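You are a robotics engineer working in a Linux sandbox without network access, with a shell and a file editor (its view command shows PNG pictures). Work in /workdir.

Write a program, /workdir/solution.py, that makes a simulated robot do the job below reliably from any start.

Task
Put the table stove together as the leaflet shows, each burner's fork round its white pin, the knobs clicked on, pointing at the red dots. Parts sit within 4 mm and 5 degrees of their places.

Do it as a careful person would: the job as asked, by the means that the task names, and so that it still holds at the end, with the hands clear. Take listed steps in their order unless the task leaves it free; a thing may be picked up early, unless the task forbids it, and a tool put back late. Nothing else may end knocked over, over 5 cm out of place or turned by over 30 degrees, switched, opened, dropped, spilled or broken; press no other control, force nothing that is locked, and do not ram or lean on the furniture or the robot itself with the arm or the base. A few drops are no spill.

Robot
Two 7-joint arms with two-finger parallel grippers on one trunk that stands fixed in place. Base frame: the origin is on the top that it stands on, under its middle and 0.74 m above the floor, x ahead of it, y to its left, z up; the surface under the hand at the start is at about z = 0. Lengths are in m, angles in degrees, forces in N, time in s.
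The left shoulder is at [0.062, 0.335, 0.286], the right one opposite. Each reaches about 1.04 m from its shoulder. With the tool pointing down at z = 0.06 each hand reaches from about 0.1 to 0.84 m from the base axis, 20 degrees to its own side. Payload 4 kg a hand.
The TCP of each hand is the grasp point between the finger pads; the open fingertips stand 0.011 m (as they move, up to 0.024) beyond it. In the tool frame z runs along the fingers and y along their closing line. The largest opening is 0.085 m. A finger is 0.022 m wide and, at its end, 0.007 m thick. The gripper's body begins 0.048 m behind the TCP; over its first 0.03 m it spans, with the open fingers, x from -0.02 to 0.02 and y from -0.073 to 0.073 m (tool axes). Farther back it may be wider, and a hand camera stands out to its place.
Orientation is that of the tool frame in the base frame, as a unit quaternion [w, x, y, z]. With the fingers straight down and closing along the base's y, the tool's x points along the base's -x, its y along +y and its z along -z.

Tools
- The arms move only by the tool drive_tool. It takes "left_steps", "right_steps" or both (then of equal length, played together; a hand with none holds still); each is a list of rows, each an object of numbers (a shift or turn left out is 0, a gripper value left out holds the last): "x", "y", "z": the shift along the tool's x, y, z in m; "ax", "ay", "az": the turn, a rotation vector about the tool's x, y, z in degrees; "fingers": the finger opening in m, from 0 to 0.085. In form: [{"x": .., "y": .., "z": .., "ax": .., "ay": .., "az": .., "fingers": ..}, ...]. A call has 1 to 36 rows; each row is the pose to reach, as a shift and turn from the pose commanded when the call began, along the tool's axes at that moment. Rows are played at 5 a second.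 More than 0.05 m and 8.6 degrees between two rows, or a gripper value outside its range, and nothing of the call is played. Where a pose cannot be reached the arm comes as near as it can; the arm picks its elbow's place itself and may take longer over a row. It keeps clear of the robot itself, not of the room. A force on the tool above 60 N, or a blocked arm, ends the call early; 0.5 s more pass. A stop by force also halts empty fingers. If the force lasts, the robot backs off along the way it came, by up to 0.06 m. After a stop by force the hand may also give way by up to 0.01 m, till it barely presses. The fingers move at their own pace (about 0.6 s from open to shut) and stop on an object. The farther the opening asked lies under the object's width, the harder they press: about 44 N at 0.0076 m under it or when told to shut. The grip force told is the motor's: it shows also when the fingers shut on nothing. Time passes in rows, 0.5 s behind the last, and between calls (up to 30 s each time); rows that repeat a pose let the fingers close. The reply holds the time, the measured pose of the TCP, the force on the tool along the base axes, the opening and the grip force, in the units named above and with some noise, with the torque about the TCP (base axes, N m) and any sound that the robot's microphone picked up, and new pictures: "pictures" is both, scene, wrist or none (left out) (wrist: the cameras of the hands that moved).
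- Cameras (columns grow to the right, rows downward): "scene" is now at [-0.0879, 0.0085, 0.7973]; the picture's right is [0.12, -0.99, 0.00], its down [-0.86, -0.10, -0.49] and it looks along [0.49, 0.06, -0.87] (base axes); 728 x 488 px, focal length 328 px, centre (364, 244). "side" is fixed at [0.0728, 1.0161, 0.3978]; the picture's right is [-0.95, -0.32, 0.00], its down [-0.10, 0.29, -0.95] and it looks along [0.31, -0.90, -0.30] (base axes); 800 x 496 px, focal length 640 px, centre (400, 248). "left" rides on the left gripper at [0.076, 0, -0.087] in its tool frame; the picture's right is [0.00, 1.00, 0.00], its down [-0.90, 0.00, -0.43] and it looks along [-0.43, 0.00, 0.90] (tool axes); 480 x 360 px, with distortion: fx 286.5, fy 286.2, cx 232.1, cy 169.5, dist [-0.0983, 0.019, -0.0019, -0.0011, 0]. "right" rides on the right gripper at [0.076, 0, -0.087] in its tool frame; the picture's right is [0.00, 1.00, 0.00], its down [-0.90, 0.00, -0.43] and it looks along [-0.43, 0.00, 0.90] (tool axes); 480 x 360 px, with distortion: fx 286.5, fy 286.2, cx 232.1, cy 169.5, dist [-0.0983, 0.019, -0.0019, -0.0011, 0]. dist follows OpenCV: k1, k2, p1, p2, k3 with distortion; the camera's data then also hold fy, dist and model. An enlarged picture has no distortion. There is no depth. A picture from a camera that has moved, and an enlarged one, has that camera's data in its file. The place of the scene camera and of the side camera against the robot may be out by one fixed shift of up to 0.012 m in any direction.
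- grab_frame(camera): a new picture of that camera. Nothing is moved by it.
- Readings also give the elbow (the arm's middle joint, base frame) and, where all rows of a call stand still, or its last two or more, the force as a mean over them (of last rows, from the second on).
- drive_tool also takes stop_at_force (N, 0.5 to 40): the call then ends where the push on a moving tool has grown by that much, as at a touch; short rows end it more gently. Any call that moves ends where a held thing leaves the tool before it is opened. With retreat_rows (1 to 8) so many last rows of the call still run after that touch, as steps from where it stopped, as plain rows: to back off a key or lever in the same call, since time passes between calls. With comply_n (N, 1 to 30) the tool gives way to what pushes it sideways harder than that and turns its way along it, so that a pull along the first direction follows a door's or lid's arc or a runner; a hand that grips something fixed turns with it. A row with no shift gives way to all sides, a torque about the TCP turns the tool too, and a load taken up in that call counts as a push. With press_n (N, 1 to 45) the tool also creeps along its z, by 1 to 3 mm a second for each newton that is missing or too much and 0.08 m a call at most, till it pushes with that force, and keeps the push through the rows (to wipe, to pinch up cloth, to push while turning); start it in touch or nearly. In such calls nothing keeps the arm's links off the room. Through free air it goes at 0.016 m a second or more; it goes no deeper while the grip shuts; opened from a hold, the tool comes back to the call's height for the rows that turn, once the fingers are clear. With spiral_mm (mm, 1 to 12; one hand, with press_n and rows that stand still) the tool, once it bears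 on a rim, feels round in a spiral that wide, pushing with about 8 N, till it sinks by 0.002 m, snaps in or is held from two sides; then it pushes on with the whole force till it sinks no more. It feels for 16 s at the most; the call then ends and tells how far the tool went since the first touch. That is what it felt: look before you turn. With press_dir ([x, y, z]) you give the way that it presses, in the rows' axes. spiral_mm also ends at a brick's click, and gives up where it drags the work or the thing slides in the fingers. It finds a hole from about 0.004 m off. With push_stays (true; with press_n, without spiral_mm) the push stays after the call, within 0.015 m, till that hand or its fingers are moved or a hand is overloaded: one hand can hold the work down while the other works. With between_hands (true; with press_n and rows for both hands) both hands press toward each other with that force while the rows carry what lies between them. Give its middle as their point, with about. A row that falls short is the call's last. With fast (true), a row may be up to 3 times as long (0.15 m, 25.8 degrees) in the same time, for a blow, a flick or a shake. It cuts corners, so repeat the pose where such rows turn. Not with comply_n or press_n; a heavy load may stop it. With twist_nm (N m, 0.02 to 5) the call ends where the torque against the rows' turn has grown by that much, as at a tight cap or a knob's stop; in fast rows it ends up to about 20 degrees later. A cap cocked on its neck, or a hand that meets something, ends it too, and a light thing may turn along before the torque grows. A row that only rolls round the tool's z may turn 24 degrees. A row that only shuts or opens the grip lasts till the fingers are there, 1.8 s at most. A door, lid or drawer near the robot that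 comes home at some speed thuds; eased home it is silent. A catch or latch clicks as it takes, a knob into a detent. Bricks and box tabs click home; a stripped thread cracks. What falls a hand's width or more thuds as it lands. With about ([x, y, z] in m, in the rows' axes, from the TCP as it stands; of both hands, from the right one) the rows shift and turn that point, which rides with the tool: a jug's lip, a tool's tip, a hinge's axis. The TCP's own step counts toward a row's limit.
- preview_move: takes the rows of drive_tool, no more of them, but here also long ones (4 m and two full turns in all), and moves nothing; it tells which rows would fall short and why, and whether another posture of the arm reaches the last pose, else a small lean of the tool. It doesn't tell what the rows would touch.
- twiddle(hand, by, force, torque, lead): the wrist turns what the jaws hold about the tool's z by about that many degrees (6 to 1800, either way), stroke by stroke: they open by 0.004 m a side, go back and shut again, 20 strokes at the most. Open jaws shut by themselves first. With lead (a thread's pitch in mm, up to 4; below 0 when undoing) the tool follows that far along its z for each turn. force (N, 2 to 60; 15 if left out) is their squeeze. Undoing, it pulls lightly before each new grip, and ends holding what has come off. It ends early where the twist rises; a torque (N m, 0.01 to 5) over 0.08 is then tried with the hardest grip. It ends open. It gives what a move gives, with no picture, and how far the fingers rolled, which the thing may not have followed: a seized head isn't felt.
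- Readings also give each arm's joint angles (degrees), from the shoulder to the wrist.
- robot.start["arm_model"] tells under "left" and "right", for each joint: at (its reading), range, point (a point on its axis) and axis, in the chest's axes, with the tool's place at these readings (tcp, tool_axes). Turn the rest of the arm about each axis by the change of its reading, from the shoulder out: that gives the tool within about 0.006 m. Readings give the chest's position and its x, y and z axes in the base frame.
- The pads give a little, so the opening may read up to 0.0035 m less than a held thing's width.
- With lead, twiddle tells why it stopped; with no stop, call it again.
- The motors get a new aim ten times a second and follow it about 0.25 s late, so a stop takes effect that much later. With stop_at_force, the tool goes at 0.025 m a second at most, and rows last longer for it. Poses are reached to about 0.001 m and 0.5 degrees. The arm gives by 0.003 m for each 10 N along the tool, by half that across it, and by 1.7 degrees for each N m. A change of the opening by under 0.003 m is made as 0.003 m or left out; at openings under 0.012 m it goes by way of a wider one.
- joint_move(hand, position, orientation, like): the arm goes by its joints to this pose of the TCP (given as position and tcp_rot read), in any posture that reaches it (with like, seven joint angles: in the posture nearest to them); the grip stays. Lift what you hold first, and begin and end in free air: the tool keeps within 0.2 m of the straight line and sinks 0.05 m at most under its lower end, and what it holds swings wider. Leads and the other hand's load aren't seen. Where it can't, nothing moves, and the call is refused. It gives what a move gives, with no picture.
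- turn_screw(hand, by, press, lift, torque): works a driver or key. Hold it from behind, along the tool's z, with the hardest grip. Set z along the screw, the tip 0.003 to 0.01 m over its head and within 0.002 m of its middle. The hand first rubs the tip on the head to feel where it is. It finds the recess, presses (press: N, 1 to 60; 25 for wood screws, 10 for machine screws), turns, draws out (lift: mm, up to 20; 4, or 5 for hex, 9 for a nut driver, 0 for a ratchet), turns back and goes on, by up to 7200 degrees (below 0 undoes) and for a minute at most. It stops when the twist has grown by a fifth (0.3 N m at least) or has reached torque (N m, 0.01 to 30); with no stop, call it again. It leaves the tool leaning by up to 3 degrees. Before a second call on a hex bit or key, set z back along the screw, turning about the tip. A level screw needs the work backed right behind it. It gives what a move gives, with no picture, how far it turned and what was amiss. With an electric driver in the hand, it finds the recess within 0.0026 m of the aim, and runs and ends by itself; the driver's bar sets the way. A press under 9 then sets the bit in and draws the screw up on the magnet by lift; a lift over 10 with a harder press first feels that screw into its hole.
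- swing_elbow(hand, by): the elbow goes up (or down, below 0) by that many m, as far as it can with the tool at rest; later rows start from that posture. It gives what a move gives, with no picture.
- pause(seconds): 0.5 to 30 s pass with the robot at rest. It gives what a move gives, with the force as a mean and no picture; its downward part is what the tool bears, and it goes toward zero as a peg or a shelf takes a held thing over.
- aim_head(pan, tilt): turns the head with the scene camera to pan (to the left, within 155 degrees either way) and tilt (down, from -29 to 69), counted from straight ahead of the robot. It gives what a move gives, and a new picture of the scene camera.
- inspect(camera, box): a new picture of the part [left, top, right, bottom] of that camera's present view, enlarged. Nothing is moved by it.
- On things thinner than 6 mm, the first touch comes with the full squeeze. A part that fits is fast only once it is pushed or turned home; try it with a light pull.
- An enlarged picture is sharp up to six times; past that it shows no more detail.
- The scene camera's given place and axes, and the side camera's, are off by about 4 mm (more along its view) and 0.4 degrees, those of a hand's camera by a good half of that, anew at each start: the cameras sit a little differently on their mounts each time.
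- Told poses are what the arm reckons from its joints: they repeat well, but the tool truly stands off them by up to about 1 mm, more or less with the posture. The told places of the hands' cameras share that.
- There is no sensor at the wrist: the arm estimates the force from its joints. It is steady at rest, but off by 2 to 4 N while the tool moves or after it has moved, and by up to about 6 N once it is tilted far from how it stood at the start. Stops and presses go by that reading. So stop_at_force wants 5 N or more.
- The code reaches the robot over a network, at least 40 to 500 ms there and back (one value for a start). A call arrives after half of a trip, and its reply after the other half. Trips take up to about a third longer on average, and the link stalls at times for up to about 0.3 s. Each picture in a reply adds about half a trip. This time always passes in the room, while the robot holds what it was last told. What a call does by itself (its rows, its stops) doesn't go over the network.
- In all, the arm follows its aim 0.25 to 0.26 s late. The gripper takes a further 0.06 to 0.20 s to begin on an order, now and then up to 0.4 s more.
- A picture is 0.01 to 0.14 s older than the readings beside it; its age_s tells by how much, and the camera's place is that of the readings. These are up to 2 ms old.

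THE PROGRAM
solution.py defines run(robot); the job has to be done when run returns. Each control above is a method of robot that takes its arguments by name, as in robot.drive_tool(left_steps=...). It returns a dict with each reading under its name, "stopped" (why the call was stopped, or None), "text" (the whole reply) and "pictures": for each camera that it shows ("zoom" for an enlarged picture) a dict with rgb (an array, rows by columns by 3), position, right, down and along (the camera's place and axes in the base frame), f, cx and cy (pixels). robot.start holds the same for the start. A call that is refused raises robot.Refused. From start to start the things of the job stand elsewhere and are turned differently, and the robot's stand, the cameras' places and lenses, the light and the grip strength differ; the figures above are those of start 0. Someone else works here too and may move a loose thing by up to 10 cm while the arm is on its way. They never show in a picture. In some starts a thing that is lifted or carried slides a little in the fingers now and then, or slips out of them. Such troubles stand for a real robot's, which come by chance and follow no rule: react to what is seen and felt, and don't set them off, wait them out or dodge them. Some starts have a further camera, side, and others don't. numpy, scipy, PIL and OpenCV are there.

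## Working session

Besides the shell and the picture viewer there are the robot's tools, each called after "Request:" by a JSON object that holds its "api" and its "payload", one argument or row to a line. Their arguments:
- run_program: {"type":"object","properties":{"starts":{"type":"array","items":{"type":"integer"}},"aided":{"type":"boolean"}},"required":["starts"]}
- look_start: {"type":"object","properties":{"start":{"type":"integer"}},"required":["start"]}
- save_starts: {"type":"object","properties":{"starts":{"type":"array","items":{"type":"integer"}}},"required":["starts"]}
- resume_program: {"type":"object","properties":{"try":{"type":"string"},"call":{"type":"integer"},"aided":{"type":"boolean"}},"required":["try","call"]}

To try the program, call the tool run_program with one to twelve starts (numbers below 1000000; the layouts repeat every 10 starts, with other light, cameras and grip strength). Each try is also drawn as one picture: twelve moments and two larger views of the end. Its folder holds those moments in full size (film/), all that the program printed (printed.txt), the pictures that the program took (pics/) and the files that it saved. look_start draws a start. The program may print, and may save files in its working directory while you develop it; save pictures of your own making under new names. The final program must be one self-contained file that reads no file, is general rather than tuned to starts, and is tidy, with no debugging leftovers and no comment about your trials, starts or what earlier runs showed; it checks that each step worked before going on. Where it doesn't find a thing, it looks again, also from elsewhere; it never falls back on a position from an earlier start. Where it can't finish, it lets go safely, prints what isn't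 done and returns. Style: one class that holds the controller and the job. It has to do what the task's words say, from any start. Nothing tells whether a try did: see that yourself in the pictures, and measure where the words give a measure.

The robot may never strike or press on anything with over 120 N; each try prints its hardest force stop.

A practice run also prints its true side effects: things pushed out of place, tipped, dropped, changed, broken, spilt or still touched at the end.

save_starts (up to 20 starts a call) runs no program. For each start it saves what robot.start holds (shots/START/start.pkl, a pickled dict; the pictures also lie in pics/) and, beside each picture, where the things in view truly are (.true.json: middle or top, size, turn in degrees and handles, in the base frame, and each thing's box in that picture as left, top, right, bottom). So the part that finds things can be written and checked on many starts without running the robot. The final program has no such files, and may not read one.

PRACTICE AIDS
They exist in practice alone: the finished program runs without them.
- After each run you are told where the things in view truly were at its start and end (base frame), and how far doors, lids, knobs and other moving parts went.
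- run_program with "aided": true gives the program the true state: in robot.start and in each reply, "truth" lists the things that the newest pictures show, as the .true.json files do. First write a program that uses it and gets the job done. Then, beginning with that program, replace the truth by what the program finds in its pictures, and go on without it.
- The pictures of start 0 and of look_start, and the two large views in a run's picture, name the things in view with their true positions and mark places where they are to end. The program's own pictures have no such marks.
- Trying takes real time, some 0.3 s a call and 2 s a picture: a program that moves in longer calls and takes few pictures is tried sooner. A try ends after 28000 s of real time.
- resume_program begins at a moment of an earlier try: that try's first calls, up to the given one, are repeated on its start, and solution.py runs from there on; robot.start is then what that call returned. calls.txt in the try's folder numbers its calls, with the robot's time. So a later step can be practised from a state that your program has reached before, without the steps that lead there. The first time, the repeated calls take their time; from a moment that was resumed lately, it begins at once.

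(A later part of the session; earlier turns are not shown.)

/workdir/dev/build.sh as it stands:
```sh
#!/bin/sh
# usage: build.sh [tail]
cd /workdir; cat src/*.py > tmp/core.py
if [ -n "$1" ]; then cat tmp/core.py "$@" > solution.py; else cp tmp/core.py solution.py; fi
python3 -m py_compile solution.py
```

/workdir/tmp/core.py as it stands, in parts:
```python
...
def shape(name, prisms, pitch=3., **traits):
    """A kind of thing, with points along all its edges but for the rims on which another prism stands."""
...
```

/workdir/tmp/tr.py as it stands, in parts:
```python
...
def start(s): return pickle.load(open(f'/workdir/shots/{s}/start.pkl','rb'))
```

```bash
cd /workdir; python3 - <<'E'
s=open('tmp/m024.py').read()
a=s.index('D={'); b=s.index("N='pan")
new='''D={
20410:"329 -1 6|408 43 78 0,224 28 92 5,225 22 110 0,225 21 120 0,408 43 107 -83,239 -100 75 0,224 22 78 0,408 48 92 6,408 42 110 0,408 43 120 0,225 22 107 6,422 -80 75 0,421 -79 93 6,239 -100 93 7",
31721:"347 -265 -87|385 -346 78 0,382 -161 92 -88,377 -162 110 0,378 -162 120 0,386 -346 107 -87,263 -352 75 0,376 -163 78 0,391 -345 92 -90,386 -346 110 0,386 -345 120 0,376 -162 107 93,254 -169 75 0,263 -352 93 -87,254 -168 93 -87",
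47932:"318 -49 -180|235 -84 78 0,419 -89 92 177,420 -83 110 0,420 -82 120 0,235 -83 107 -90,235 39 75 0,419 -84 78 0,235 -90 92 179,236 -84 110 0,237 -84 120 0,420 -84 107 -90,419 39 75 0,419 39 93 -180,235 39 93 -180",
58243:"356 -260 -90|392 -159 78 0,397 -159 92 -90,391 -158 110 0,391 -158 120 0,392 -344 107 -180,268 -159 75 0,392 -342 78 0,396 -342 92 -90,391 -342 110 0,391 -343 120 0,390 -158 107 0,268 -343 75 0,268 -343 93 -91,268 -159 93 -89",
66554:"334 36 -25|257 110 78 0,259 115 92 -25,257 109 110 0,257 109 120 0,425 33 107 -115,205 -2 75 0,424 34 78 0,428 39 92 -25,425 34 110 0,425 34 120 0,257 111 107 -25,373 -79 75 0,206 -2 93 -25,373 -78 93 -24",
72865:"302 43 175|401 -1 78 0,399 -6 92 175,401 -1 110 0,401 -1 120 0,218 15 107 175,410 122 75 0,217 15 78 0,215 10 92 175,216 15 110 0,217 15 120 0,401 -1 107 -5,228 137 75 0,227 138 93 175,411 121 93 175",
83176:"316 -276 -93|355 -177 78 0,361 -177 92 -93,356 -176 110 0,356 -177 120 0,348 -360 107 87,233 -172 75 0,347 -360 78 0,351 -361 92 -93,346 -360 110 0,347 -361 120 0,356 -177 107 -3,223 -355 75 0,224 -355 93 -93,233 -171 93 -93",
94487:"254 -296 93|217 -215 78 0,218 -399 92 93,224 -399 110 0,224 -398 120 0,224 -399 107 -177,348 -393 75 0,224 -399 78 0,210 -215 92 93,216 -214 110 0,216 -214 120 0,216 -215 107 -177,339 -209 75 0,339 -209 93 93,347 -393 93 92",
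105798:"353 -68 -89|389 -151 78 0,393 33 92 -89,388 32 110 0,389 32 120 0,390 -151 107 -89,266 -153 75 0,388 32 78 0,394 -151 92 -89,389 -151 110 0,390 -151 120 0,388 33 107 -90,264 31 75 0,266 -152 93 -90,264 32 93 -89",
216109:"295 -242 -90|329 -142 78 0,335 -142 92 -90,329 -142 110 0,329 -143 120 0,330 -325 107 180,207 -325 75 0,329 -324 78 0,335 -326 92 -90,330 -325 110 0,330 -326 120 0,330 -142 107 -180,206 -142 75 0,207 -325 93 -90,207 -141 93 -90"}
'''
exec(s[:a]+new+s[b:])
E
python3 - <<'E'
import re,glob,cv2,numpy as np
rows=[]
for d in sorted(glob.glob('/workdir/runs/026_*')):
    L=[l.split() for l in open(d+'/calls.txt')]
    s=''.join({'joint_move':'j','inspect':'i','drive_tool':'d','aim_head':'a','swing_elbow':'e'}[l[3]] for l in L)
    first=s.index('d'); out=[]
    P=sorted(glob.glob(d+'/pics/*zoom*.png')); ins=[int(l[0]) for l in L if l[3]=='inspect']
    for m in re.finditer(r'(?:[jed]+iiii)+',s):
        if m.end()>first:
            c=m.start()+m[0].index('iiii')+1; n=m[0].count('iiii'); out.append((c,n,s[c-12:c-1]))
            if m.end()<len(s)-8 or n!=6:
                k=ins.index(c); ims=[cv2.resize(cv2.imread(P[i]),(200,150)) for i in (k-2,k-1)]
                j=k+4*min(n-1,3); t=[cv2.imread(P[j+q]) for q in range(4)]
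                t=[cv2.resize(x,(252,192)) for x in t]
                w=np.hstack([np.vstack([t[0][:180,:240],t[1][12:,:240]]),np.vstack([t[2][:180,12:],t[3][12:,12:]])])
                ims.append(cv2.resize(w[70:250,120:360],(200,150)))
                r=np.hstack(ims); cv2.putText(r,f'{d.split("start")[1]} c{c} n{n}',(5,16),0,.55,(0,255,255),2); rows.append(r)
    print(d.split('start')[1],len(s),out)
if len(rows)%2: rows.append(0*rows[0])
h=len(rows)//2
cv2.imwrite('/workdir/tmp/episodes026.png',np.hstack([np.vstack(rows[:h]),np.full((150*h,10,3),255,np.uint8),np.vstack(rows[h:])]))
E
```

```text
20410 14 seats filled; worst offset 2.3 mm (LC); worst turn 1 deg
31721 14 seats filled; worst offset 1.6 mm (SC); worst turn 3 deg
47932 14 seats filled; worst offset 2.5 mm (SC); worst turn 3 deg
58243 14 seats filled; worst offset 1.8 mm (pan); worst turn 1 deg
66554 14 seats filled; worst offset 2.0 mm (SB); worst turn 1 deg
72865 14 seats filled; worst offset 2.3 mm (sup); worst turn 0 deg
83176 14 seats filled; worst offset 1.9 mm (sup); worst turn 0 deg
94487 14 seats filled; worst offset 2.4 mm (pan); worst turn 1 deg
105798 14 seats filled; worst offset 3.0 mm (LC); worst turn 1 deg
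216109 14 seats filled; worst offset 1.8 mm (pan); worst turn 0 deg
105798 379 [(349, 6, 'diddddddijd')]
20410 411 [(381, 6, 'diddddddijd')]
216109 486 [(67, 6, 'ididddiddjd'), (212, 6, 'ididddiddjd'), (454, 6, 'ddddddddijd')]
31721 369 [(340, 6, 'jididdddijd')]
47932 391 [(361, 6, 'diddddddijd')]
58243 579 [(363, 7, 'idjidddddjd'), (421, 7, 'idjidddddjd'), (478, 7, 'idjidddddjd'), (548, 6, 'ddddddddijd')]
66554 521 [(266, 6, 'didddidjdjd'), (340, 12, 'djjidddddjd'), (435, 1, 'jjjididjijd'), (491, 6, 'diddddddijd')]
72865 633 [(121, 12, 'didddidjdjd'), (207, 6, 'jjidddddjjd'), (256, 1, 'djjidddddjd'), (314, 12, 'djididdjdjd'), (603, 6, 'diddddddijd')]
83176 370 [(341, 6, 'diddddddijd')]
94487 914 [(117, 6, 'ididddiddjd'), (166, 1, 'djjidddddjd'), (204, 6, 'idddidjjdjd'), (273, 12, 'ididddiddjd'), (356, 6, 'jidddddjjjd'), (458, 6, 'ididddiddjd'), (499, 6, 'jididddddjd'), (621, 24, 'didddidjdjd'), (785, 6, 'djjidddddjd'), (833, 6, 'idjidddddjd'), (885, 6, 'diddddddijd')]
```

View /workdir/tmp/episodes026.png

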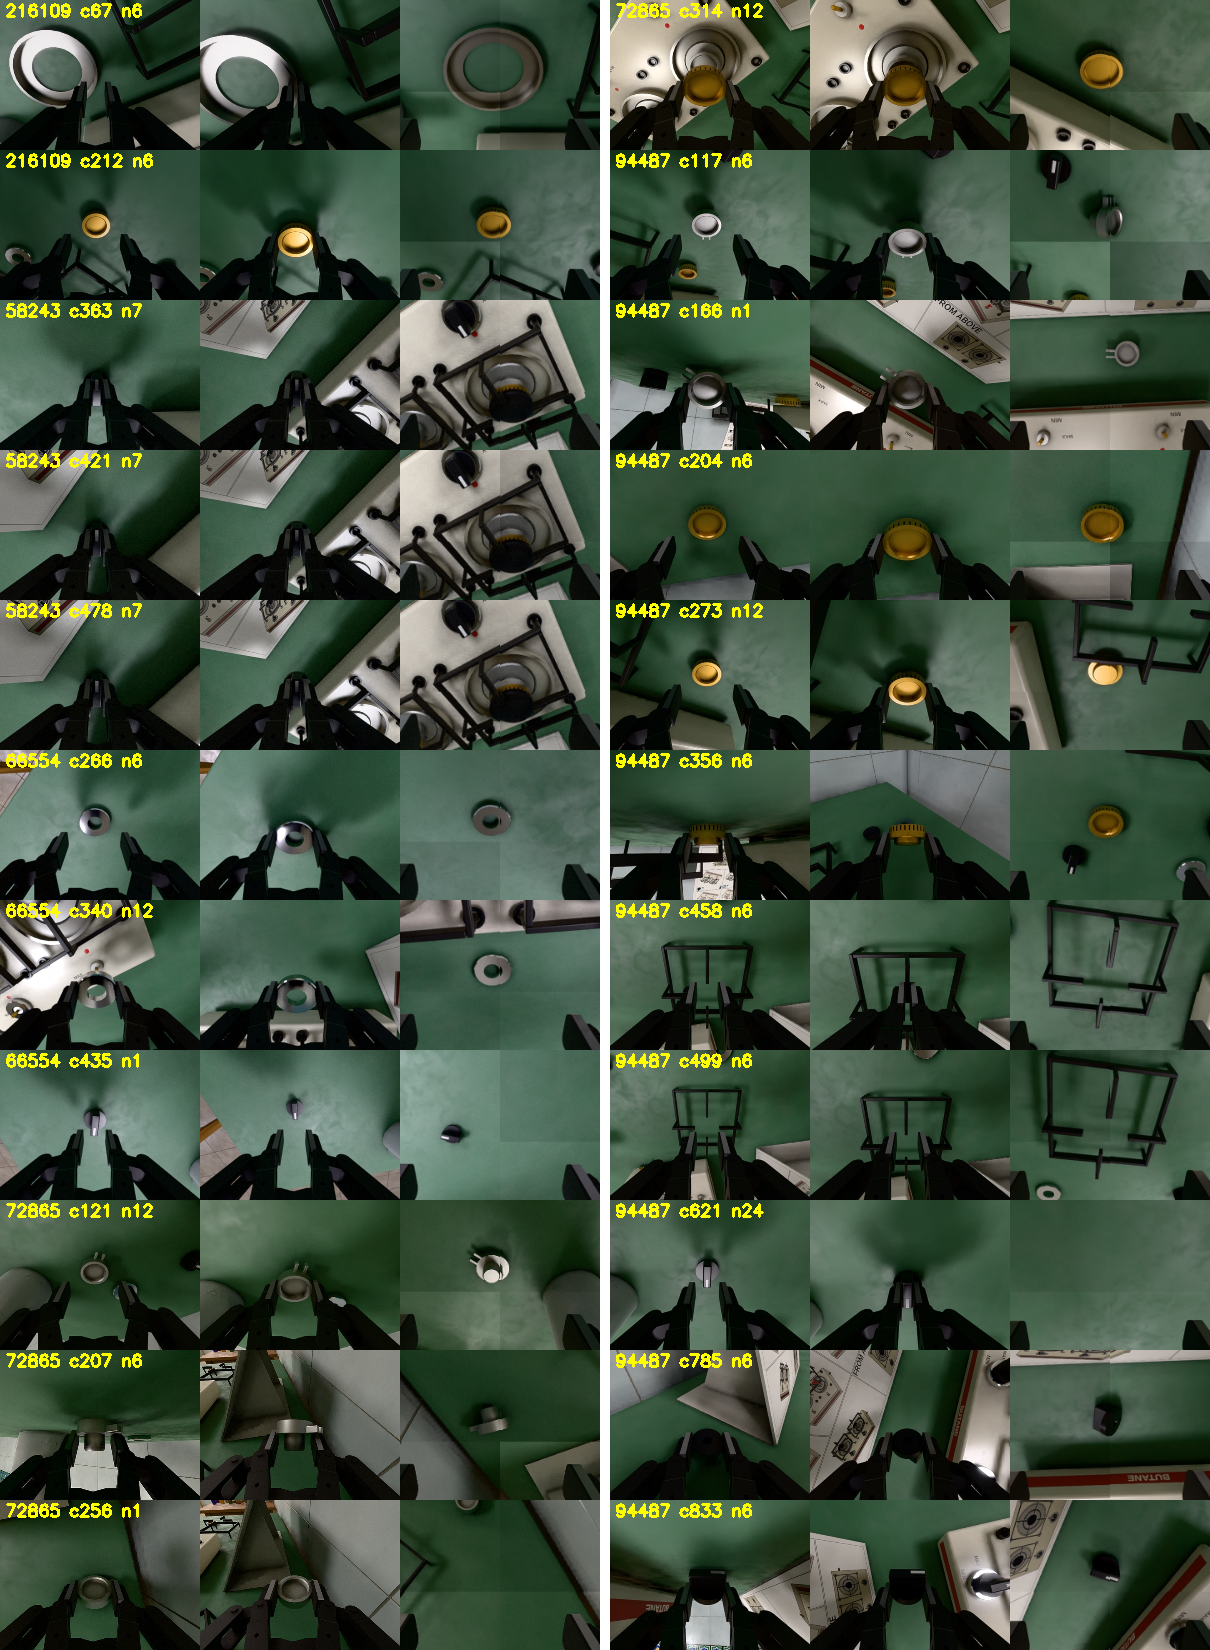

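View /workdir/runs/026_start94487/film.png

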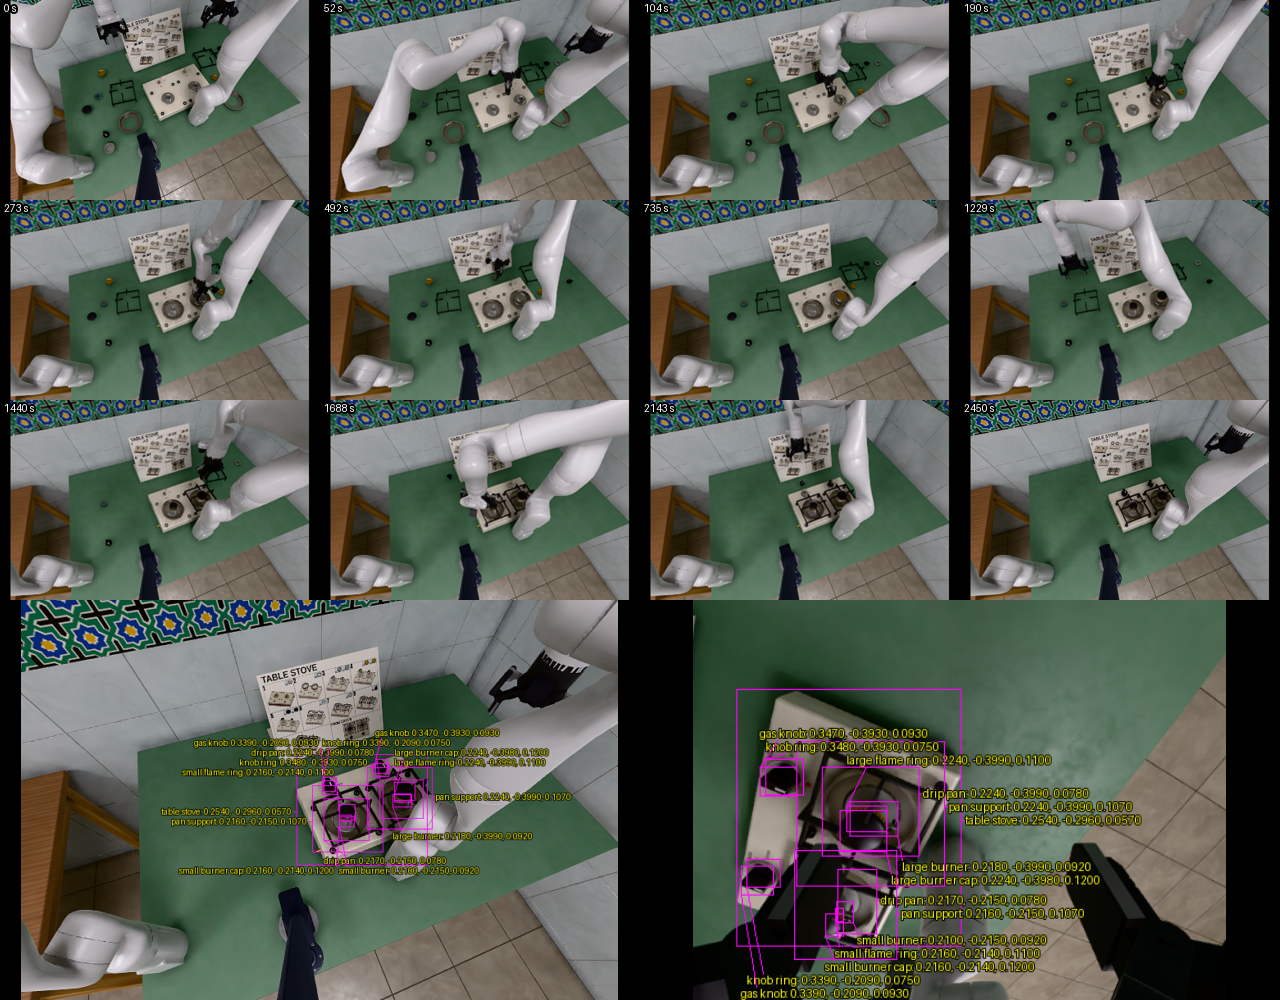

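```bash
cd /workdir; python3 - <<'E'
import re,glob,cv2,numpy as np
d='/workdir/runs/026_start58243'
L=[l.split() for l in open(d+'/calls.txt')]
print(' '.join(f'{l[0]}{l[3][0]}' for l in L[305:365]))
print(' '.join(f'{l[0]}{l[3][0]}' for l in L[505:549]))
P=sorted(glob.glob(d+'/pics/*zoom*.png')); ins=[int(l[0]) for l in L if l[3]=='inspect']
sel=[c for c in ins if 325<=c<363][-9:]+[c for c in ins if 515<c<548][-3:]
ims=[]
for c in sel:
    im=cv2.imread(P[ins.index(c)]); h,w=im.shape[:2]; im=cv2.resize(im[int(.15*h):int(.85*h),int(.15*w):int(.85*w)],(400,300)); im=(255*(im/255.)**.7).astype(np.uint8); cv2.putText(im,f'c{c}',(5,20),0,.7,(0,255,255),2); ims.append(im)
while len(ims)%3: ims.append(0*ims[0])
cv2.imwrite('/workdir/tmp/knob58243.png',np.vstack([np.hstack(ims[i:i+3]) for i in range(0,len(ims),3)]))
E
```

```text
306d 307d 308i 309d 310j 311j 312j 313j 314i 315d 316i 317d 318d 319d 320d 321d 322d 323i 324j 325i 326d 327i 328d 329d 330d 331i 332d 333j 334j 335i 336d 337d 338d 339d 340d 341d 342j 343j 344j 345j 346i 347d 348i 349d 350d 351d 352i 353d 354j 355i 356d 357d 358d 359d 360d 361j 362d 363i 364i 365i
506i 507i 508i 509j 510i 511i 512i 513i 514d 515j 516j 517j 518i 519d 520i 521d 522d 523d 524i 525d 526j 527j 528i 529d 530i 531d 532d 533j 534i 535d 536i 537d 538d 539d 540d 541d 542d 543d 544d 545i 546j 547d 548i 549i
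```

View /workdir/tmp/knob58243.png

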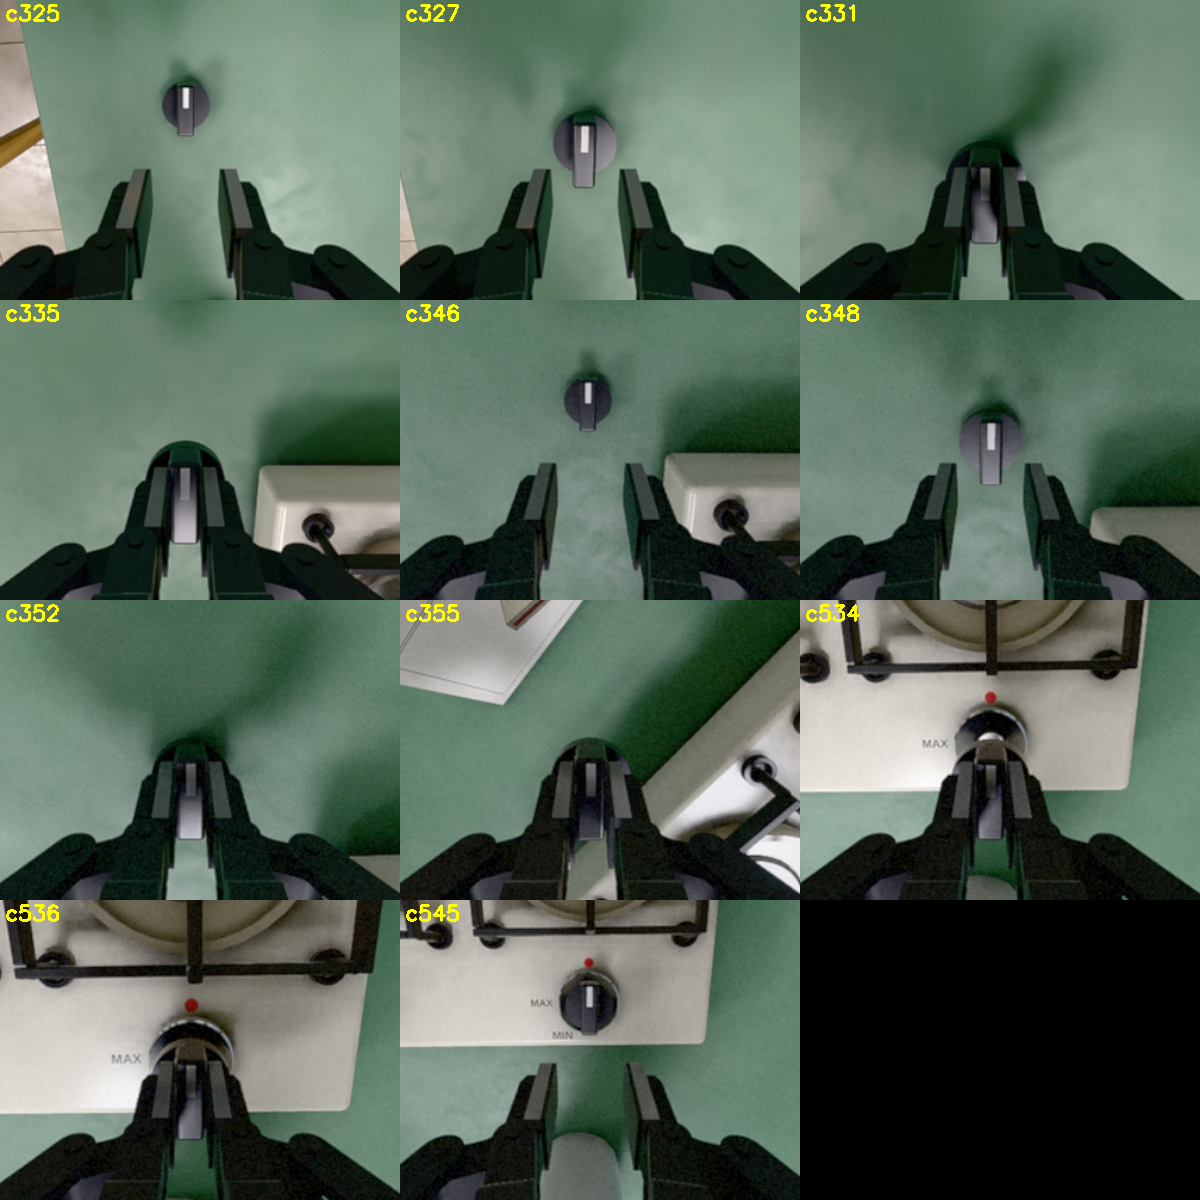

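```bash
cd /workdir; dev/build.sh dev/log.py; cat dev/odd.sh dev/det.sh
```

```text
#!/bin/sh
# usage: odd.sh runprefix   (only the unusual lines)
for r in /workdir/runs/$1*; do echo "== ${r##*/}"; grep -E -e "-> False|lose|fallen_part|put_aside|blocker.*-> [a-z]|REFUSED|Error|!!|jump|OFF" $r/log.txt | grep -v -E "stop_at_force|heard: snap|find_in_hand.*True.*change\[ ?-?[01]\.[0-9]* +-?[01]\.[0-9]* +-?[01]\.[0-9]* ?\]|^ *[0-9]+ c[0-9]+ +lose " | sed -E 's/ view//; s/ +/ /g; s/^ ?[0-9]+ //; s/(measure [a-z]+) .* -> /\1 -> /; s/(pick|plan) ([a-z ]+)<[^>]*>[^ ]*/\1 \2/' | cut -c1-${2:-170}; done
#!/bin/sh
awk -v a=$2 -v b=$3 '{c=substr($2,2)+0} (c>=a && c<=b)' /workdir/runs/$1/log.txt | grep -v -E "look_at|look left|look right|take_stock.*\[\]" | sed -E 's/ +/ /g; s/^ ?[0-9]+ //; s/ view//; s/err\[[^]]*\] 0\.[0-9] //' | cut -c1-${4:-190}
```

Request:
{"api": "run_program", "payload": {
  "starts": [58243,66554],
  "aided": true
}}

```text
start 58243: the program ran to its end; ended at 685 s after 377 calls; force stops 0; side effects: none; picture: runs/027_start58243/film.png
truly, at the start (base frame, m): table stove middle [0.356, -0.26, 0.057], turned -90.0 degrees; drip pan middle [0.198, 0.03, 0.008], turned -97.0 degrees; large burner middle [0.218, 0.158, 0.016], turned -158.0 degrees; large flame ring middle [0.415, 0.345, 0.01], turned 133.0 degrees; large burner cap middle [0.17, 0.302, 0.008], turned 100.0 degrees; pan support middle [0.501, 0.041, 0.037], turned -10.0 degrees; knob ring middle [0.35, 0.053, 0.005], turned -147.0 degrees; drip pan middle [0.29, -0.55, 0.008], turned -90.0 degrees; small burner middle [0.102, -0.595, 0.016], turned 159.0 degrees; small flame ring middle [0.16, -0.391, 0.01], turned 150.0 degrees; small burner cap middle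 [0.358, -0.777, 0.008], turned 149.0 degrees; pan support middle [0.452, -0.555, 0.037], turned -92.0 degrees; knob ring middle [0.509, -0.716, 0.005], turned 92.0 degrees; gas knob middle [0.305, 0.334, 0.014], turned -93.0 degrees; gas knob middle [0.226, -0.72, 0.014], turned -6.0 degrees; leaflet middle [0.706, -0.351, 0.133], turned -90.0 degrees
truly, at the end (base frame, m): table stove middle [0.356, -0.26, 0.057], turned -90.0 degrees; drip pan middle [0.391, -0.159, 0.078], turned -156.0 degrees; large burner middle [0.396, -0.159, 0.092], turned -91.0 degrees; large flame ring middle [0.391, -0.159, 0.11], turned 88.0 degrees; large burner cap middle [0.392, -0.159, 0.12], turned 130.0 degrees; pan support middle [0.39, -0.343, 0.107], turned 180.0 degrees; knob ring middle [0.267, -0.159, 0.075], turned -163.0 degrees; drip pan middle [0.392, -0.344, 0.078], turned -46.0 degrees; small burner middle [0.396, -0.344, 0.092], turned -90.0 degrees; small flame ring middle [0.391, -0.343, 0.11], turned 105.0 degrees; small burner cap middle [0.391, -0.343, 0.12], turned -151.0 degrees; pan support middle [0.39, -0.158, 0.107], turned 0.0 degrees; knob ring middle [0.268, -0.342, 0.075], turned 106.0 degrees; gas knob middle [0.268, -0.343, 0.093], turned -90.0 degrees; gas knob middle [0.268, -0.159, 0.093], turned -90.0 degrees
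The stove is put together.
real 567 pics 109

start 66554: the program ran to its end; ended at 4563 s after 1451 calls; force stops 0; side effects: none; picture: runs/027_start66554/film.png
truly, at the start (base frame, m): table stove middle [0.334, 0.036, 0.057], turned -25.0 degrees; drip pan middle [0.262, 0.338, 0.008], turned -100.0 degrees; large burner middle [0.146, 0.478, 0.016], turned 36.0 degrees; large flame ring middle [0.57, 0.563, 0.01], turned 7.0 degrees; large burner cap middle [0.292, 0.479, 0.008], turned 160.0 degrees; pan support middle [0.475, 0.363, 0.037], turned -76.0 degrees; knob ring middle [0.441, 0.638, 0.005], turned 5.0 degrees; drip pan middle [0.216, -0.259, 0.008], turned -88.0 degrees; small burner middle [0.25, -0.398, 0.016], turned -56.0 degrees; small flame ring middle [0.552, -0.502, 0.01], turned -7.0 degrees; small burner cap middle [0.623, -0.319, 0.008], turned 44.0 degrees; pan support middle [0.466, -0.31, 0.037], turned 0.0 degrees; knob ring middle [0.614, -0.419, 0.005], turned 31.0 degrees; gas knob middle [0.206, 0.565, 0.014], turned 77.0 degrees; gas knob middle [0.182, -0.499, 0.014], turned 135.0 degrees; leaflet middle [0.683, -0.008, 0.133], turned -89.0 degrees
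truly, at the end (base frame, m): table stove middle [0.334, 0.036, 0.057], turned -25.0 degrees; drip pan middle [0.258, 0.11, 0.078], turned -130.0 degrees; large burner middle [0.259, 0.115, 0.092], turned -25.0 degrees; large flame ring middle [0.57, 0.563, 0.01], turned 7.0 degrees; large burner cap middle [0.292, 0.479, 0.008], turned 160.0 degrees; pan support middle [0.475, 0.363, 0.037], turned -76.0 degrees; knob ring middle [0.441, 0.638, 0.005], turned 5.0 degrees; drip pan middle [0.424, 0.033, 0.078], turned 94.0 degrees; small burner middle [0.227, -0.316, 0.015], turned -117.0 degrees; small flame ring middle [0.552, -0.502, 0.01], turned -7.0 degrees; small burner cap middle [0.623, -0.319, 0.008], turned 44.0 degrees; pan support middle [0.466, -0.31, 0.037], turned 0.0 degrees; knob ring middle [0.614, -0.419, 0.005], turned 31.0 degrees; gas knob middle [0.206, 0.565, 0.014], turned 77.0 degrees; gas knob middle [0.182, -0.499, 0.014], turned 135.0 degrees
Stopped: the small burner is not to be found. Not fitted: small burner, large flame ring, small flame ring, large burner cap, small burner cap, pan support, pan support, knob ring, knob ring, gas knob, gas knob
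real 4389 pics 293
```

```bash
cd /workdir; dev/odd.sh 027_start66554 200 | head -40; dev/det.sh 027_start66554 105 185 200 | head -90
```

```text
== 027_start66554
c49 !! drive_tool ['stopped in row 4 (right hand): the held thing left the tool; the commanded pose is now the measured one']
c50 > lose drip pan<263.5 338.3 90.8 y-0.4 t0.3>s0.90n131 True
c68 fallen_part 3 drip pan [262. 342. 0.] 115 -> drip pan<275.4 326.0 0.0 y-86.2 t0.0>s0.79n665 T0 E[-0.6 -0. 0. ] tt0/0
c83 fallen_part 6 drip pan [275. 326. 8.] 15 -> drip pan<275.0 325.9 0.0 y48.9 t0.0>s0.78n1346 T0 E[-1. -0.1 0. ] tt0/0
c112 !! drive_tool ['stopped in row 4 (left hand): the held thing left the tool; the commanded pose is now the measured one']
c113 > lose drip pan<215.1 -257.1 91.1 y0.1 t0.3>s0.92n130 True
c130 fallen_part 3 drip pan [ 212. -258. 0.] 115 -> drip pan<233.4 -240.0 0.0 y-150.2 t0.0>s0.78n667 T0 E[-0.6 1. 0. ] tt0/0
c146 fallen_part 6 drip pan [ 233. -240. 8.] 15 -> drip pan<233.3 -240.0 0.0 y14.0 t0.0>s0.78n1358 T0 E[-0.7 1. 0. ] tt0/0
c161 set_on_stove 1 -> False 
c161 set_on_table array(55, 18, 2, 4, 4) -> False 
c169 > lose drip pan<282.5 322.5 20.3 y22.4 t20.0>s0.94n128 True
c185 fallen_part 3 drip pan [287. 317. 0.] 115 -> drip pan<282.5 321.6 0.0 y-127.4 t0.0>s0.81n685 T0 E[-0.5 -0.4 0. ] tt0/0
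c200 fallen_part 6 drip pan [283. 322. 8.] 15 -> drip pan<282.4 321.5 0.0 y-3.8 t0.0>s0.80n1350 T0 E[-0.6 -0.5 0. ] tt0/0
c200 put_aside -> None 
c256 find_in_hand -> True s0.75 change[-4.4 0.6 5.9][-1.5 -2. -0.9] E[-4.5 -4.3 -4.1]dy1 tt3/2 OFF
c258 feel left <263.0 114.6 117.6 y49.2 t23.3> 7 -> False 
c264 feel left <263.7 115.5 117.1 y49.3 t26.3> 7 -> False 
c274 feel left <264.8 117.6 116.9 y49.4 t30.1> 7 -> False 
c275 set_on_stove 0 -> False 
c282 > lose large burner<387.5 217.5 0.0 y-80.0 t0.0>s0.78n186 False
c288 put_aside -> None 
c346 measure small -> False small burner<248.0 -403.7 0.0 y-55.1 t0.0>s0.00n161
c347 pick small burner 1 -> False 
c349 pick small burner 1 -> False 
c362 !! drive_tool ['stopped in row 4 (left hand): the held thing left the tool; the commanded pose is now the measured one']
c363 > lose small burner<202.0 -313.2 91.5 y-49.5 t1.0>s0.91n161 True
c382 fallen_part 3 small burner [ 212. -308. 0.] 115 -> None None
c397 fallen_part 3 small burner [ 337. -408. 0.] 115 -> None None
c412 fallen_part 3 small burner [ 87. -433. 0.] 115 -> None None
c427 fallen_part 3 small burner [ 237. -483. 0.] 115 -> None None
c443 fallen_part 3 small burner [ 87. -183. 0.] 115 -> None None
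c458 fallen_part 3 small burner [ 387. -283. 0.] 115 -> None None
c473 fallen_part 3 small burner [ 337. -183. 0.] 115 -> None None
c488 fallen_part 3 small burner [ 12. -258. 0.] 115 -> None None
c505 fallen_part 3 small burner [ 212. -108. 0.] 115 -> None None
c520 fallen_part 3 small burner [387. -83. 0.] 115 -> None None
c537 fallen_part 3 small burner [ 187. -608. 0.] 115 -> None None
c552 fallen_part 3 small burner [ 37. -558. 0.] 115 -> None None
c569 fallen_part 3 small burner [ 487. -233. 0.] 115 -> None None
c105 measure drip pan<214.9 -257.9 0.0 y0.0 t0.0>s0.99n138 4 -> True drip pan<214.9 -257.9 0.0 y0.0 t0.0>s0.99n138
c105 plan drip pan<214.9 -257.9 0.0 y0.0 t0.0>s0.99n138 1 -> plan left c1.1 lean-0 w5 st1 spotNone 
c106 slide left <259.1 -213.7 69.9 y-45.0 t0.0> -> True q[-69 50 -2 75 2 55 -26] F[-3.0, 1.0, 1.9] w21.8
c107 measure drip pan<215.0 -257.6 0.0 y0.0 t0.0>s0.92n130 2 -> True drip pan<215.0 -257.6 0.0 y0.0 t0.0>s0.92n130
c108 slide left <259.2 -213.4 51.9 y-45.0 t0.0> -> True q[-69 51 -2 76 2 53 -26] F[-2.9, 2.0, -0.2] w21.8
c109 slide left <259.2 -213.4 29.9 y-45.0 t0.0> {'stop_at_force': 8} -> True q[-69 53 -2 77 2 50 -26] F[-1.5, 0.3, 1.4] w21.8
c109 feel left <259.2 -213.4 29.9 y-45.0 t0.0> 1.5 -> True 
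c110 fingers left 0 -> None w5.2
c111 find_in_hand -> True s0.76 change[-0. -0.7 -0.4][-0.2 -0.5 -0. ] E[-0.6 0.9 0.4] tt0/0
c112 !! drive_tool ['stopped in row 4 (left hand): the held thing left the tool; the commanded pose is now the measured one']
c113 slide left <258.7 -213.2 150.5 y-44.9 t0.3> -> True q[-69 44 -2 70 2 66 -26] F[-1.2, -0.3, 0.2] w0.0
c113 > lose drip pan<215.1 -257.1 91.1 y0.1 t0.3>s0.92n130 True
c114 travel left <277.4 -257.3 173.7 y-0.0 t10.0> -> True q[-65 53 0 48 -9 83 -64] F[-2.3, 1.4, -0.7] w0.0
c115 fingers left 85.0 -> None w85.0
c120 travel left <179.9 -201.4 173.7 y120.0 t10.0> -> True q[-76 32 -4 89 8 50 156] F[-1.8, 1.4, -0.2] w85.0
c126 travel left <212.7 -275.2 184.5 y-90.0 t5.0> -> True q[-74 45 -2 62 0 68 15] F[-0.1, 0.6, -1.2] w85.0
c130 fallen_part 3 drip pan [ 212. -258. 0.] 115 -> drip pan<233.4 -240.0 0.0 y-150.2 t0.0>s0.78n667 T0 E[-0.6 1. 0. ] tt0/0
c131 travel left <265.6 -183.7 181.7 y60.0 t10.0> -> True q[ -64 35 0 82 -10 58 -118] F[-2.3, 1.0, 0.1] w85.0
c136 travel left <177.1 -207.8 181.7 y150.0 t10.0> -> True q[-82 34 0 83 9 56 123] F[-2.2, 2.1, 0.6] w85.0
c142 travel left <289.6 -272.2 181.7 y-30.0 t10.0> -> True q[-67 62 2 26 -8 99 -36] F[-2.6, 1.2, 0.4] w85.0
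c146 fallen_part 6 drip pan [ 233. -240. 8.] 15 -> drip pan<233.3 -240.0 0.0 y14.0 t0.0>s0.78n1358 T0 E[-0.7 1. 0. ] tt0/0
c146 find_fallen drip pan array(3,) -> None 
c146 lose drip pan<215.1 -257.1 91.1 y0.1 t0.3>s0.92n130 True -> None 
c146 carry drip pan<215.1 -257.1 91.1 y0.1 t0.3>s0.92n130 1 -> None 
c146 work_on drip pan 1 -> None 
c146 > work_on drip pan 1
c146 plan drip pan<233.3 -240.0 0.0 y14.0 t0.0>s0.78n1358 1 -> plan left c1.3 lean-0 w5 st1 spotNone 
c146 plan drip pan<233.3 -240.0 0.0 y14.0 t0.0>s0.78n1358 1 -> plan left c1.3 lean-0 w5 st1 spotNone 
c146 blocker drip pan<233.3 -240.0 0.0 y14.0 t0.0>s0.78n1358 1 -> None 
c146 > carry drip pan<233.3 -240.0 0.0 y14.0 t0.0>s0.78n1358 1
c146 plan drip pan<233.3 -240.0 0.0 y14.0 t0.0>s0.78n1358 1 -> plan left c1.3 lean-0 w5 st1 spotNone 
c147 fingers left 22 -> None w22.6
c148 travel left <201.1 -293.6 129.9 y-31.0 t0.0> -> True q[-78 54 1 54 -1 72 -46] F[-2.0, -0.1, 0.7] w22.6
c149 measure drip pan<233.4 -239.7 0.0 y14.0 t0.0>s0.99n139 4 -> True drip pan<233.4 -239.7 0.0 y14.0 t0.0>s0.99n139
c149 plan drip pan<233.4 -239.7 0.0 y14.0 t0.0>s0.99n139 1 -> plan left c1.1 lean-0 w5 st1 spotNone 
c150 slide left <201.2 -293.3 69.9 y-31.0 t0.0> -> True q[-78 57 1 58 -1 65 -46] F[-1.8, 0.1, 1.5] w22.6
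c151 measure drip pan<233.5 -239.9 0.0 y14.0 t0.0>s0.94n128 2 -> True drip pan<233.5 -239.9 0.0 y14.0 t0.0>s0.94n128
c152 slide left <201.3 -293.5 51.9 y-31.0 t0.0> -> True q[-78 59 1 58 -1 63 -46] F[-2.1, 0.8, 0.0] w22.6
c153 slide left <201.3 -293.5 29.9 y-31.0 t0.0> {'stop_at_force': 8} -> True q[-78 60 1 59 -1 61 -46] F[-3.2, 0.6, 1.2] w22.6
c153 feel left <201.3 -293.5 29.9 y-31.0 t0.0> 1.5 -> True 
c154 fingers left 0 -> None w3.3
c155 find_in_hand -> True s0.60 change[-0.8 -0.1 -0.7][ 0.4 0.2 -0.2] E[-0.5 0.6 0.3] tt0/0
c156 slide left <201.3 -293.5 119.9 y-31.0 t0.0> -> True q[-77 54 1 55 -1 71 -46] F[-2.9, -0.6, -0.9] w3.0
c156 pick drip pan<233.5 -239.9 0.0 y14.0 t0.0>s0.94n128 1 -> True 
c157 travel left <362.2 43.1 177.6 y-100.0 t0.4> -> True q[-41 23 -3 103 1 54 55] F[-3.2, 1.4, -0.9] w3.0
c158 find_in_hand -> True s0.76 change[-0. 0.9 -1.5][-2.3 -0. 0.2] E[-0.9 -0.1 0.5] tt2/2
c158 find_stove -> None stove<340.3 72.5 -0.0 y-24.9 t0.0>s0.81n176
c159 slide left <362.0 43.7 143.7 y-99.9 t1.9> -> True q[-42 25 -3 108 3 45 54] F[-3.6, 0.4, -0.1] w3.0
c160 find_in_hand -> True s0.68 change[-0.1 -0.1 -0.2][ 0.2 1.5 -0.1] E[0. 0. 0.4] tt0/2
c160 find_stove -> None stove<340.5 72.6 -0.0 y-24.8 t0.0>s0.75n137
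c161 slide left <362.0 43.7 173.7 y-99.9 t1.9> -> True q[-42 22 -3 105 3 51 54] F[-1.7, 1.6, -0.6] w3.0
c161 set_on_stove 1 -> False 
c161 set_on_table array(55, 18, 2, 4, 4) -> False 
c163 travel left <266.0 261.3 153.8 y-24.4 t21.7> -> True q[-23 18 2 123 3 61 1] F[-2.2, -0.7, 0.2] w3.0
c164 find_in_hand -> True s0.75 change[-0.4 -0.3 0.5][ 0.2 -2.2 0.4] E[0. 0.5 1.1] tt22/22
c165 slide left <265.9 261.0 124.6 y-24.1 t19.5> -> True q[-23 21 1 126 3 52 1] F[-1.1, 1.6, -0.2] w3.0
c166 slide left <265.9 261.0 40.6 y-24.1 t19.5> {'stop_at_force': 8} -> False q[-24 33 2 131 3 35 -1] F[-2.8, 1.7, 1.2] w3.0
c166 feel left <265.9 261.0 40.6 y-24.1 t19.5> 19 -> True 
c167 fingers left 22 -> None w21.8
c168 slide left <271.9 256.6 68.2 y-24.0 t19.2> -> True q[-23 30 1 128 3 41 0] F[-2.2, -0.5, -0.1] w21.8
c169 slide left <293.0 243.8 139.0 y-24.0 t19.2> -> True q[-23 22 1 120 2 58 0] F[-0.8, -0.8, -0.8] w21.8
c169 set_on_table array(55, 18, 2, 4, 4) -> True 
c169 > lose drip pan<282.5 322.5 20.3 y22.4 t20.0>s0.94n128 True
c170 travel left <343.8 285.3 173.7 y-30.0 t10.0> -> True q[-13 15 2 118 3 57 16] F[-2.0, 0.6, 0.2] w21.8
c171 fingers left 85.0 -> None w85.0
c176 travel left <254.9 373.6 198.7 y120.0 t10.0> -> True q[ 25 -7 3 137 -13 51 -84] F[-2.0, 1.0, 1.3] w85.0
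c181 travel left <255.3 261.2 173.7 y-120.0 t10.0> -> True q[-24 -1 -10 138 14 45 76] F[-3.2, 0.8, 0.4] w85.0
c185 fallen_part 3 drip pan [287. 317. 0.] 115 -> drip pan<282.5 321.6 0.0 y-127.4 t0.0>s0.81n685 T0 E[-0.5 -0.4 0. ] tt0/0
```

```bash
cd /workdir; cat dev/ov.py; cat dev/log.py; cat tmp/fp.py
```

```text
# usage: ov.py run cols width crop  call[:part-substring] ...
import sys; sys.path.insert(0,'/workdir/dev')
from viz import *
import re
def pics(run):
    return {int(m[1]):int(m[2]) for m in re.finditer(r' c(\d+) +look \w+ (\d+)',open(f'/workdir/runs/{run}/log.txt').read())}
def at(run,c):
    P=pics(run); return loadv(run,P[max(k for k in P if k<=c)])
if __name__=='__main__':
    run,cols,w,crop=sys.argv[1],*map(int,sys.argv[2:5]); ims=[]
    for a in sys.argv[5:]:
        c,_,name=a.partition(":"); r,_,c=c.rpartition("@"); S,v=at(run+r,int(c)); T=things_of(S)
        if name:
            tool=S.d['tool']; sel=sorted([t for t in T if name.replace('_',' ') in t.kind.name],key=lambda t:length(t.pose[:3,3]-tool[:3,3]))[:1]
            print(a,desc(sighting([v],sel[0].kind,sel[0].pose)))
            ims.append(draw(v,sel,max(3,round(w/crop/2)) if crop else 3,crop=crop*max(3,round(w/crop/2)) if crop else None,gain=1.8))
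        else: ims.append(draw(v,T+[S.stove],2))
    show(ims,cols,w)




def run(robot):
    import pickle, time, functools, traceback
    np.set_printoptions(precision=1, suppress=True, linewidth=200)
    log = open('log.txt', 'w', buffering=1); T0 = time.time(); N = dict(pic=0, call=0, depth=0)
    G = globals(); C = StoveAssembly
    def yaw(T): return np.degrees(np.arctan2(T[1, 0], T[0, 0]))
    def d(o):
        if isinstance(o, np.ndarray) and o.shape == (4, 4): return f"<{o[0,3]:.1f} {o[1,3]:.1f} {o[2,3]:.1f} y{yaw(o):.1f} t{min(tilt_of(o),180-tilt_of(o)):.1f}>"
        if isinstance(o, np.ndarray): return f'array{o.shape}'
        if isinstance(o, SimpleNamespace):
            if hasattr(o, 'prisms'): return o.name
            if hasattr(o, 'kind'): return f"{o.kind.name}{d(o.pose)}" + (f"s{o.share:.2f}n{o.count}" if hasattr(o, 'share') else '')
            if hasattr(o, 'grip'): return f"plan {o.hand} c{o.cost:.1f} lean{np.degrees(np.arctan2(o.grip[2,0],-o.grip[2,2])):.0f} w{o.width:.0f} st{o.station} spot{d(o.spot)}"
            return 'view' if hasattr(o, 'rgb') else 'ns'
        if isinstance(o, (list, tuple)): return '[' + ','.join(d(x) for x in o[:16]) + ']'
        if isinstance(o, float): return f'{o:.1f}'
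        return str(o)[:60]
    def say(*a): print(f"{time.time()-T0:4.0f} c{N['call']} " + ' ' * N['depth'] + ' '.join(map(str, a)), file=log)
    G['say'], G['d'] = say, d
    class R:
        Refused = robot.Refused; start = robot.start
        def __getattr__(s, n):
            def f(**k):
                N['call'] += 1
                try: r = getattr(robot, n)(**k)
                except robot.Refused as e: N['call'] -= 1; say('REFUSED', n, e); raise
                if n in ('drive_tool', 'joint_move'):
                    ex = [l[:150] for l in r['text'].split('\n') if l and not l.startswith(('left_', 'right_', 'chest', 'head pan', 't:', 'left joints', 'right joints', 'truth')) and 'changed by as much' not in l]
                    if ex: say('!!', n, ex)
                N['truth'] = r.get('truth', N.get('truth'))
                return r
            return f
    def wrap(name, extra=None, pre=False):
        if not hasattr(C, name): return
        f = getattr(C, name)
        def g(s, *a, **k):
            if pre: say('>', name, *map(d, a))
            N['depth'] += 1; N['last'] = None
            try: r = f(s, *a, **k)
            finally: N['depth'] -= 1
            say(name, *map(d, a), k or '', '->', d(r), extra(s, a) if extra else '')
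            return r
        setattr(C, name, g)
    sight = G['sighting']
    def sg(*a, **k): N['last'] = r = sight(*a, **k); return r
    G['sighting'] = sg
    last = lambda s, a: d(N['last'])
    def moved_to(s, a):
        e = twist_of(inv(a[1]) @ s.tool(a[0])); return f"err{(s.tool(a[0]) - a[1])[:3,3]} {length(e[3:]):.1f} q{s.joints(a[0]).round().astype(int)} F{s.state[a[0]+'_contact_force']} w{s.opening(a[0]):.1f}"
    look = C.look
    def lk(s, hand, *a):
        pic = s.picture
        def keep(*b): N['p'] = pic(*b); return N['p']
        s.picture = keep; v = look(s, hand, *a); del s.picture; N['pic'] += 1
        pickle.dump(dict(pic=N['p'], hand=hand, tool=s.tool(hand), w=s.opening(hand), mount=s.mount[hand], stove=s.stove and s.stove.pose,
                         parts=[(p.kind.name, p.pose, p.station) for p in s.parts], room=[(o.kind.name, o.pose) for o in s.room],
                         held=s.held and (s.held.part.kind.name, s.held.pose, s.parts.index(s.held.part)), truth=N.get('truth')), open(f"v{N['pic']:03d}.pkl", 'wb'))
        say('look', hand, N['pic']); return v
    C.look = lk
    for n in ('travel', 'slide'): wrap(n, moved_to)
    wrap('fingers', lambda s, a: f"w{s.opening(a[0]):.1f}")
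    wrap('survey', lambda s, a: d([s.stove] + s.room[:1]) + str(s.table and s.table.kind.half))
    wrap('calibrate', lambda s, a: d(s.stove.pose) + str(twist_of(s.mount[a[0]]).round(2).tolist()))
    wrap('take_stock', lambda s, a: 'missing ' + d(s.missing()))
    wrap('search', lambda s, a: d(s.parts))
    for n in ('measure', 'sits_right', 'find_stove'): wrap(n, last)
    wrap('look_at'); wrap('carry', None, True)
    fp = G['fallen_part']
    def fpl(V, k, c, r, o, t):
        f = fp(V, k, c, r, o, t); say('fallen_part', len(V), k.name, c.round(), r, '->', d(f), f and (f'T{tilt_of(f.pose):.0f}' + G['vs_truth'](k, f.pose))); return f
    G['fallen_part'] = fpl
    fih = C.find_in_hand
    def fh(s, v): N['was'] = s.held.pose; return fih(s, v)
    C.find_in_hand = fh
    def vs_truth(kind, pose):
        T = [t for t in N.get('truth') or [] if t['name'] == kind.name]
        if not T: return ''
        c = (pose @ shift(0, 5.5 * (kind in BURNERS), kind.high[2] / 2))[:3, 3]
        t = min(T, key=lambda t: length(1000 * np.array(t['centre']) - c)); e = c - 1000 * np.array(t['centre'])
        dy = (yaw(pose) - t['yaw'] + 180 / max(kind.fold, 1)) % (360 / max(kind.fold, 1)) - 180 / max(kind.fold, 1)
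        return f" E{e}" + (f"dy{dy:.0f}" if kind.fold else '') + f" tt{t['tilt']}/{tilt_of(pose):.0f}" + (' OFF' if length(e[:2]) > 2.2 or (kind.fold and abs(dy) > 3) else '')
    G['vs_truth'] = vs_truth
    wrap('find_in_hand', lambda s, a: f"s{N['last'].share:.2f} change{(s.held.pose - N['was'])[:3,3]}{twist_of(s.held.pose @ inv(N['was']))[3:]}" + vs_truth(s.held.part.kind, s.tool(s.held.hand) @ s.held.pose))
    for n in ('plan', 'feel', 'click_on', 'pick', 'set_on_stove', 'set_on_table', 'put_aside', 'blocker', 'find_fallen', 'review'): wrap(n)
    wrap('lose', None, True)
    wrap('work_on', None, True)
    asm = C.assemble
    def asm2(s):
        try: asm(s)
        except Exception: say('Error', traceback.format_exc()); raise
    C.assemble = asm2
    if 'experiment' in G: experiment(C, N, say)
    s = C(R())
    try: s.run()
    finally: print('real', round(time.time() - T0), 'pics', N['pic'])
import sys; sys.path.insert(0,'/workdir/dev')
from ov import *
import core
for run,cs,k in eval(sys.argv[1]):
    L=[at(run,x) for x in cs]; S=L[-1][0]; V=[v for _,v in L]
    l=[l for l in open(f'/workdir/runs/{run}/log.txt') if f'c{cs[-1]} ' in l and 'fallen_part' in l][0]; c=np.array(re.search(r'\[([^\]]*)\]',l)[1].split(),float)
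    t=min((t for t in S.d['truth'] if t['name']==k.name),key=lambda t:length(1000*np.array(t['centre'])-c)); P=1000*np.array(t['centre']); print(P,t['yaw'],t['tilt'],c)
    others=[S.stove]+S.room+S.parts; U=[unexplained(v,others) for v in V]; B=[S.table,S.stove]+S.parts
    pl=resting_places(U,k,c,115,B); print(len(pl),length(pl-P).min())
    lk=core.likeness; n=[0]; acc=[0]
    def spy(view,kind,poses,*a):
        r=lk(view,kind,poses,*a); n[0]+=1; acc[0]=acc[0]+r
        if n[0]%3==0:
            s=acc[0]; acc[0]=0; o=np.argsort(-s); e=length((poses@shift(z=k.high[2]/2))[o,:3,3]-P); ok=(e<7)&(abs(tilt_of(poses[o])-t['tilt'])<15)
            print(' stage',len(poses),'top',s[o[0]].round(1),poses[o[0],:3,3].round(),tilt_of(poses[o[0]]).round(),'true rank',ok.argmax(),s[o][ok.argmax()].round(1),ok.sum())
        return r
    core.likeness=spy; R=likely_poses(U,k,pl); core.likeness=lk
    for p in R[:16]:
        f=refined(U,k,p,(3,3,3,6,6,6),(4,2.5,1.5,1),others); pts=moved(f.pose,k.points); print('  ',desc(f),f.count,min(distance(b.kind.prisms,moved(inv(b.pose),pts)).min() for b in B).round(1),length(middle_of(f)-P).round(1))
```

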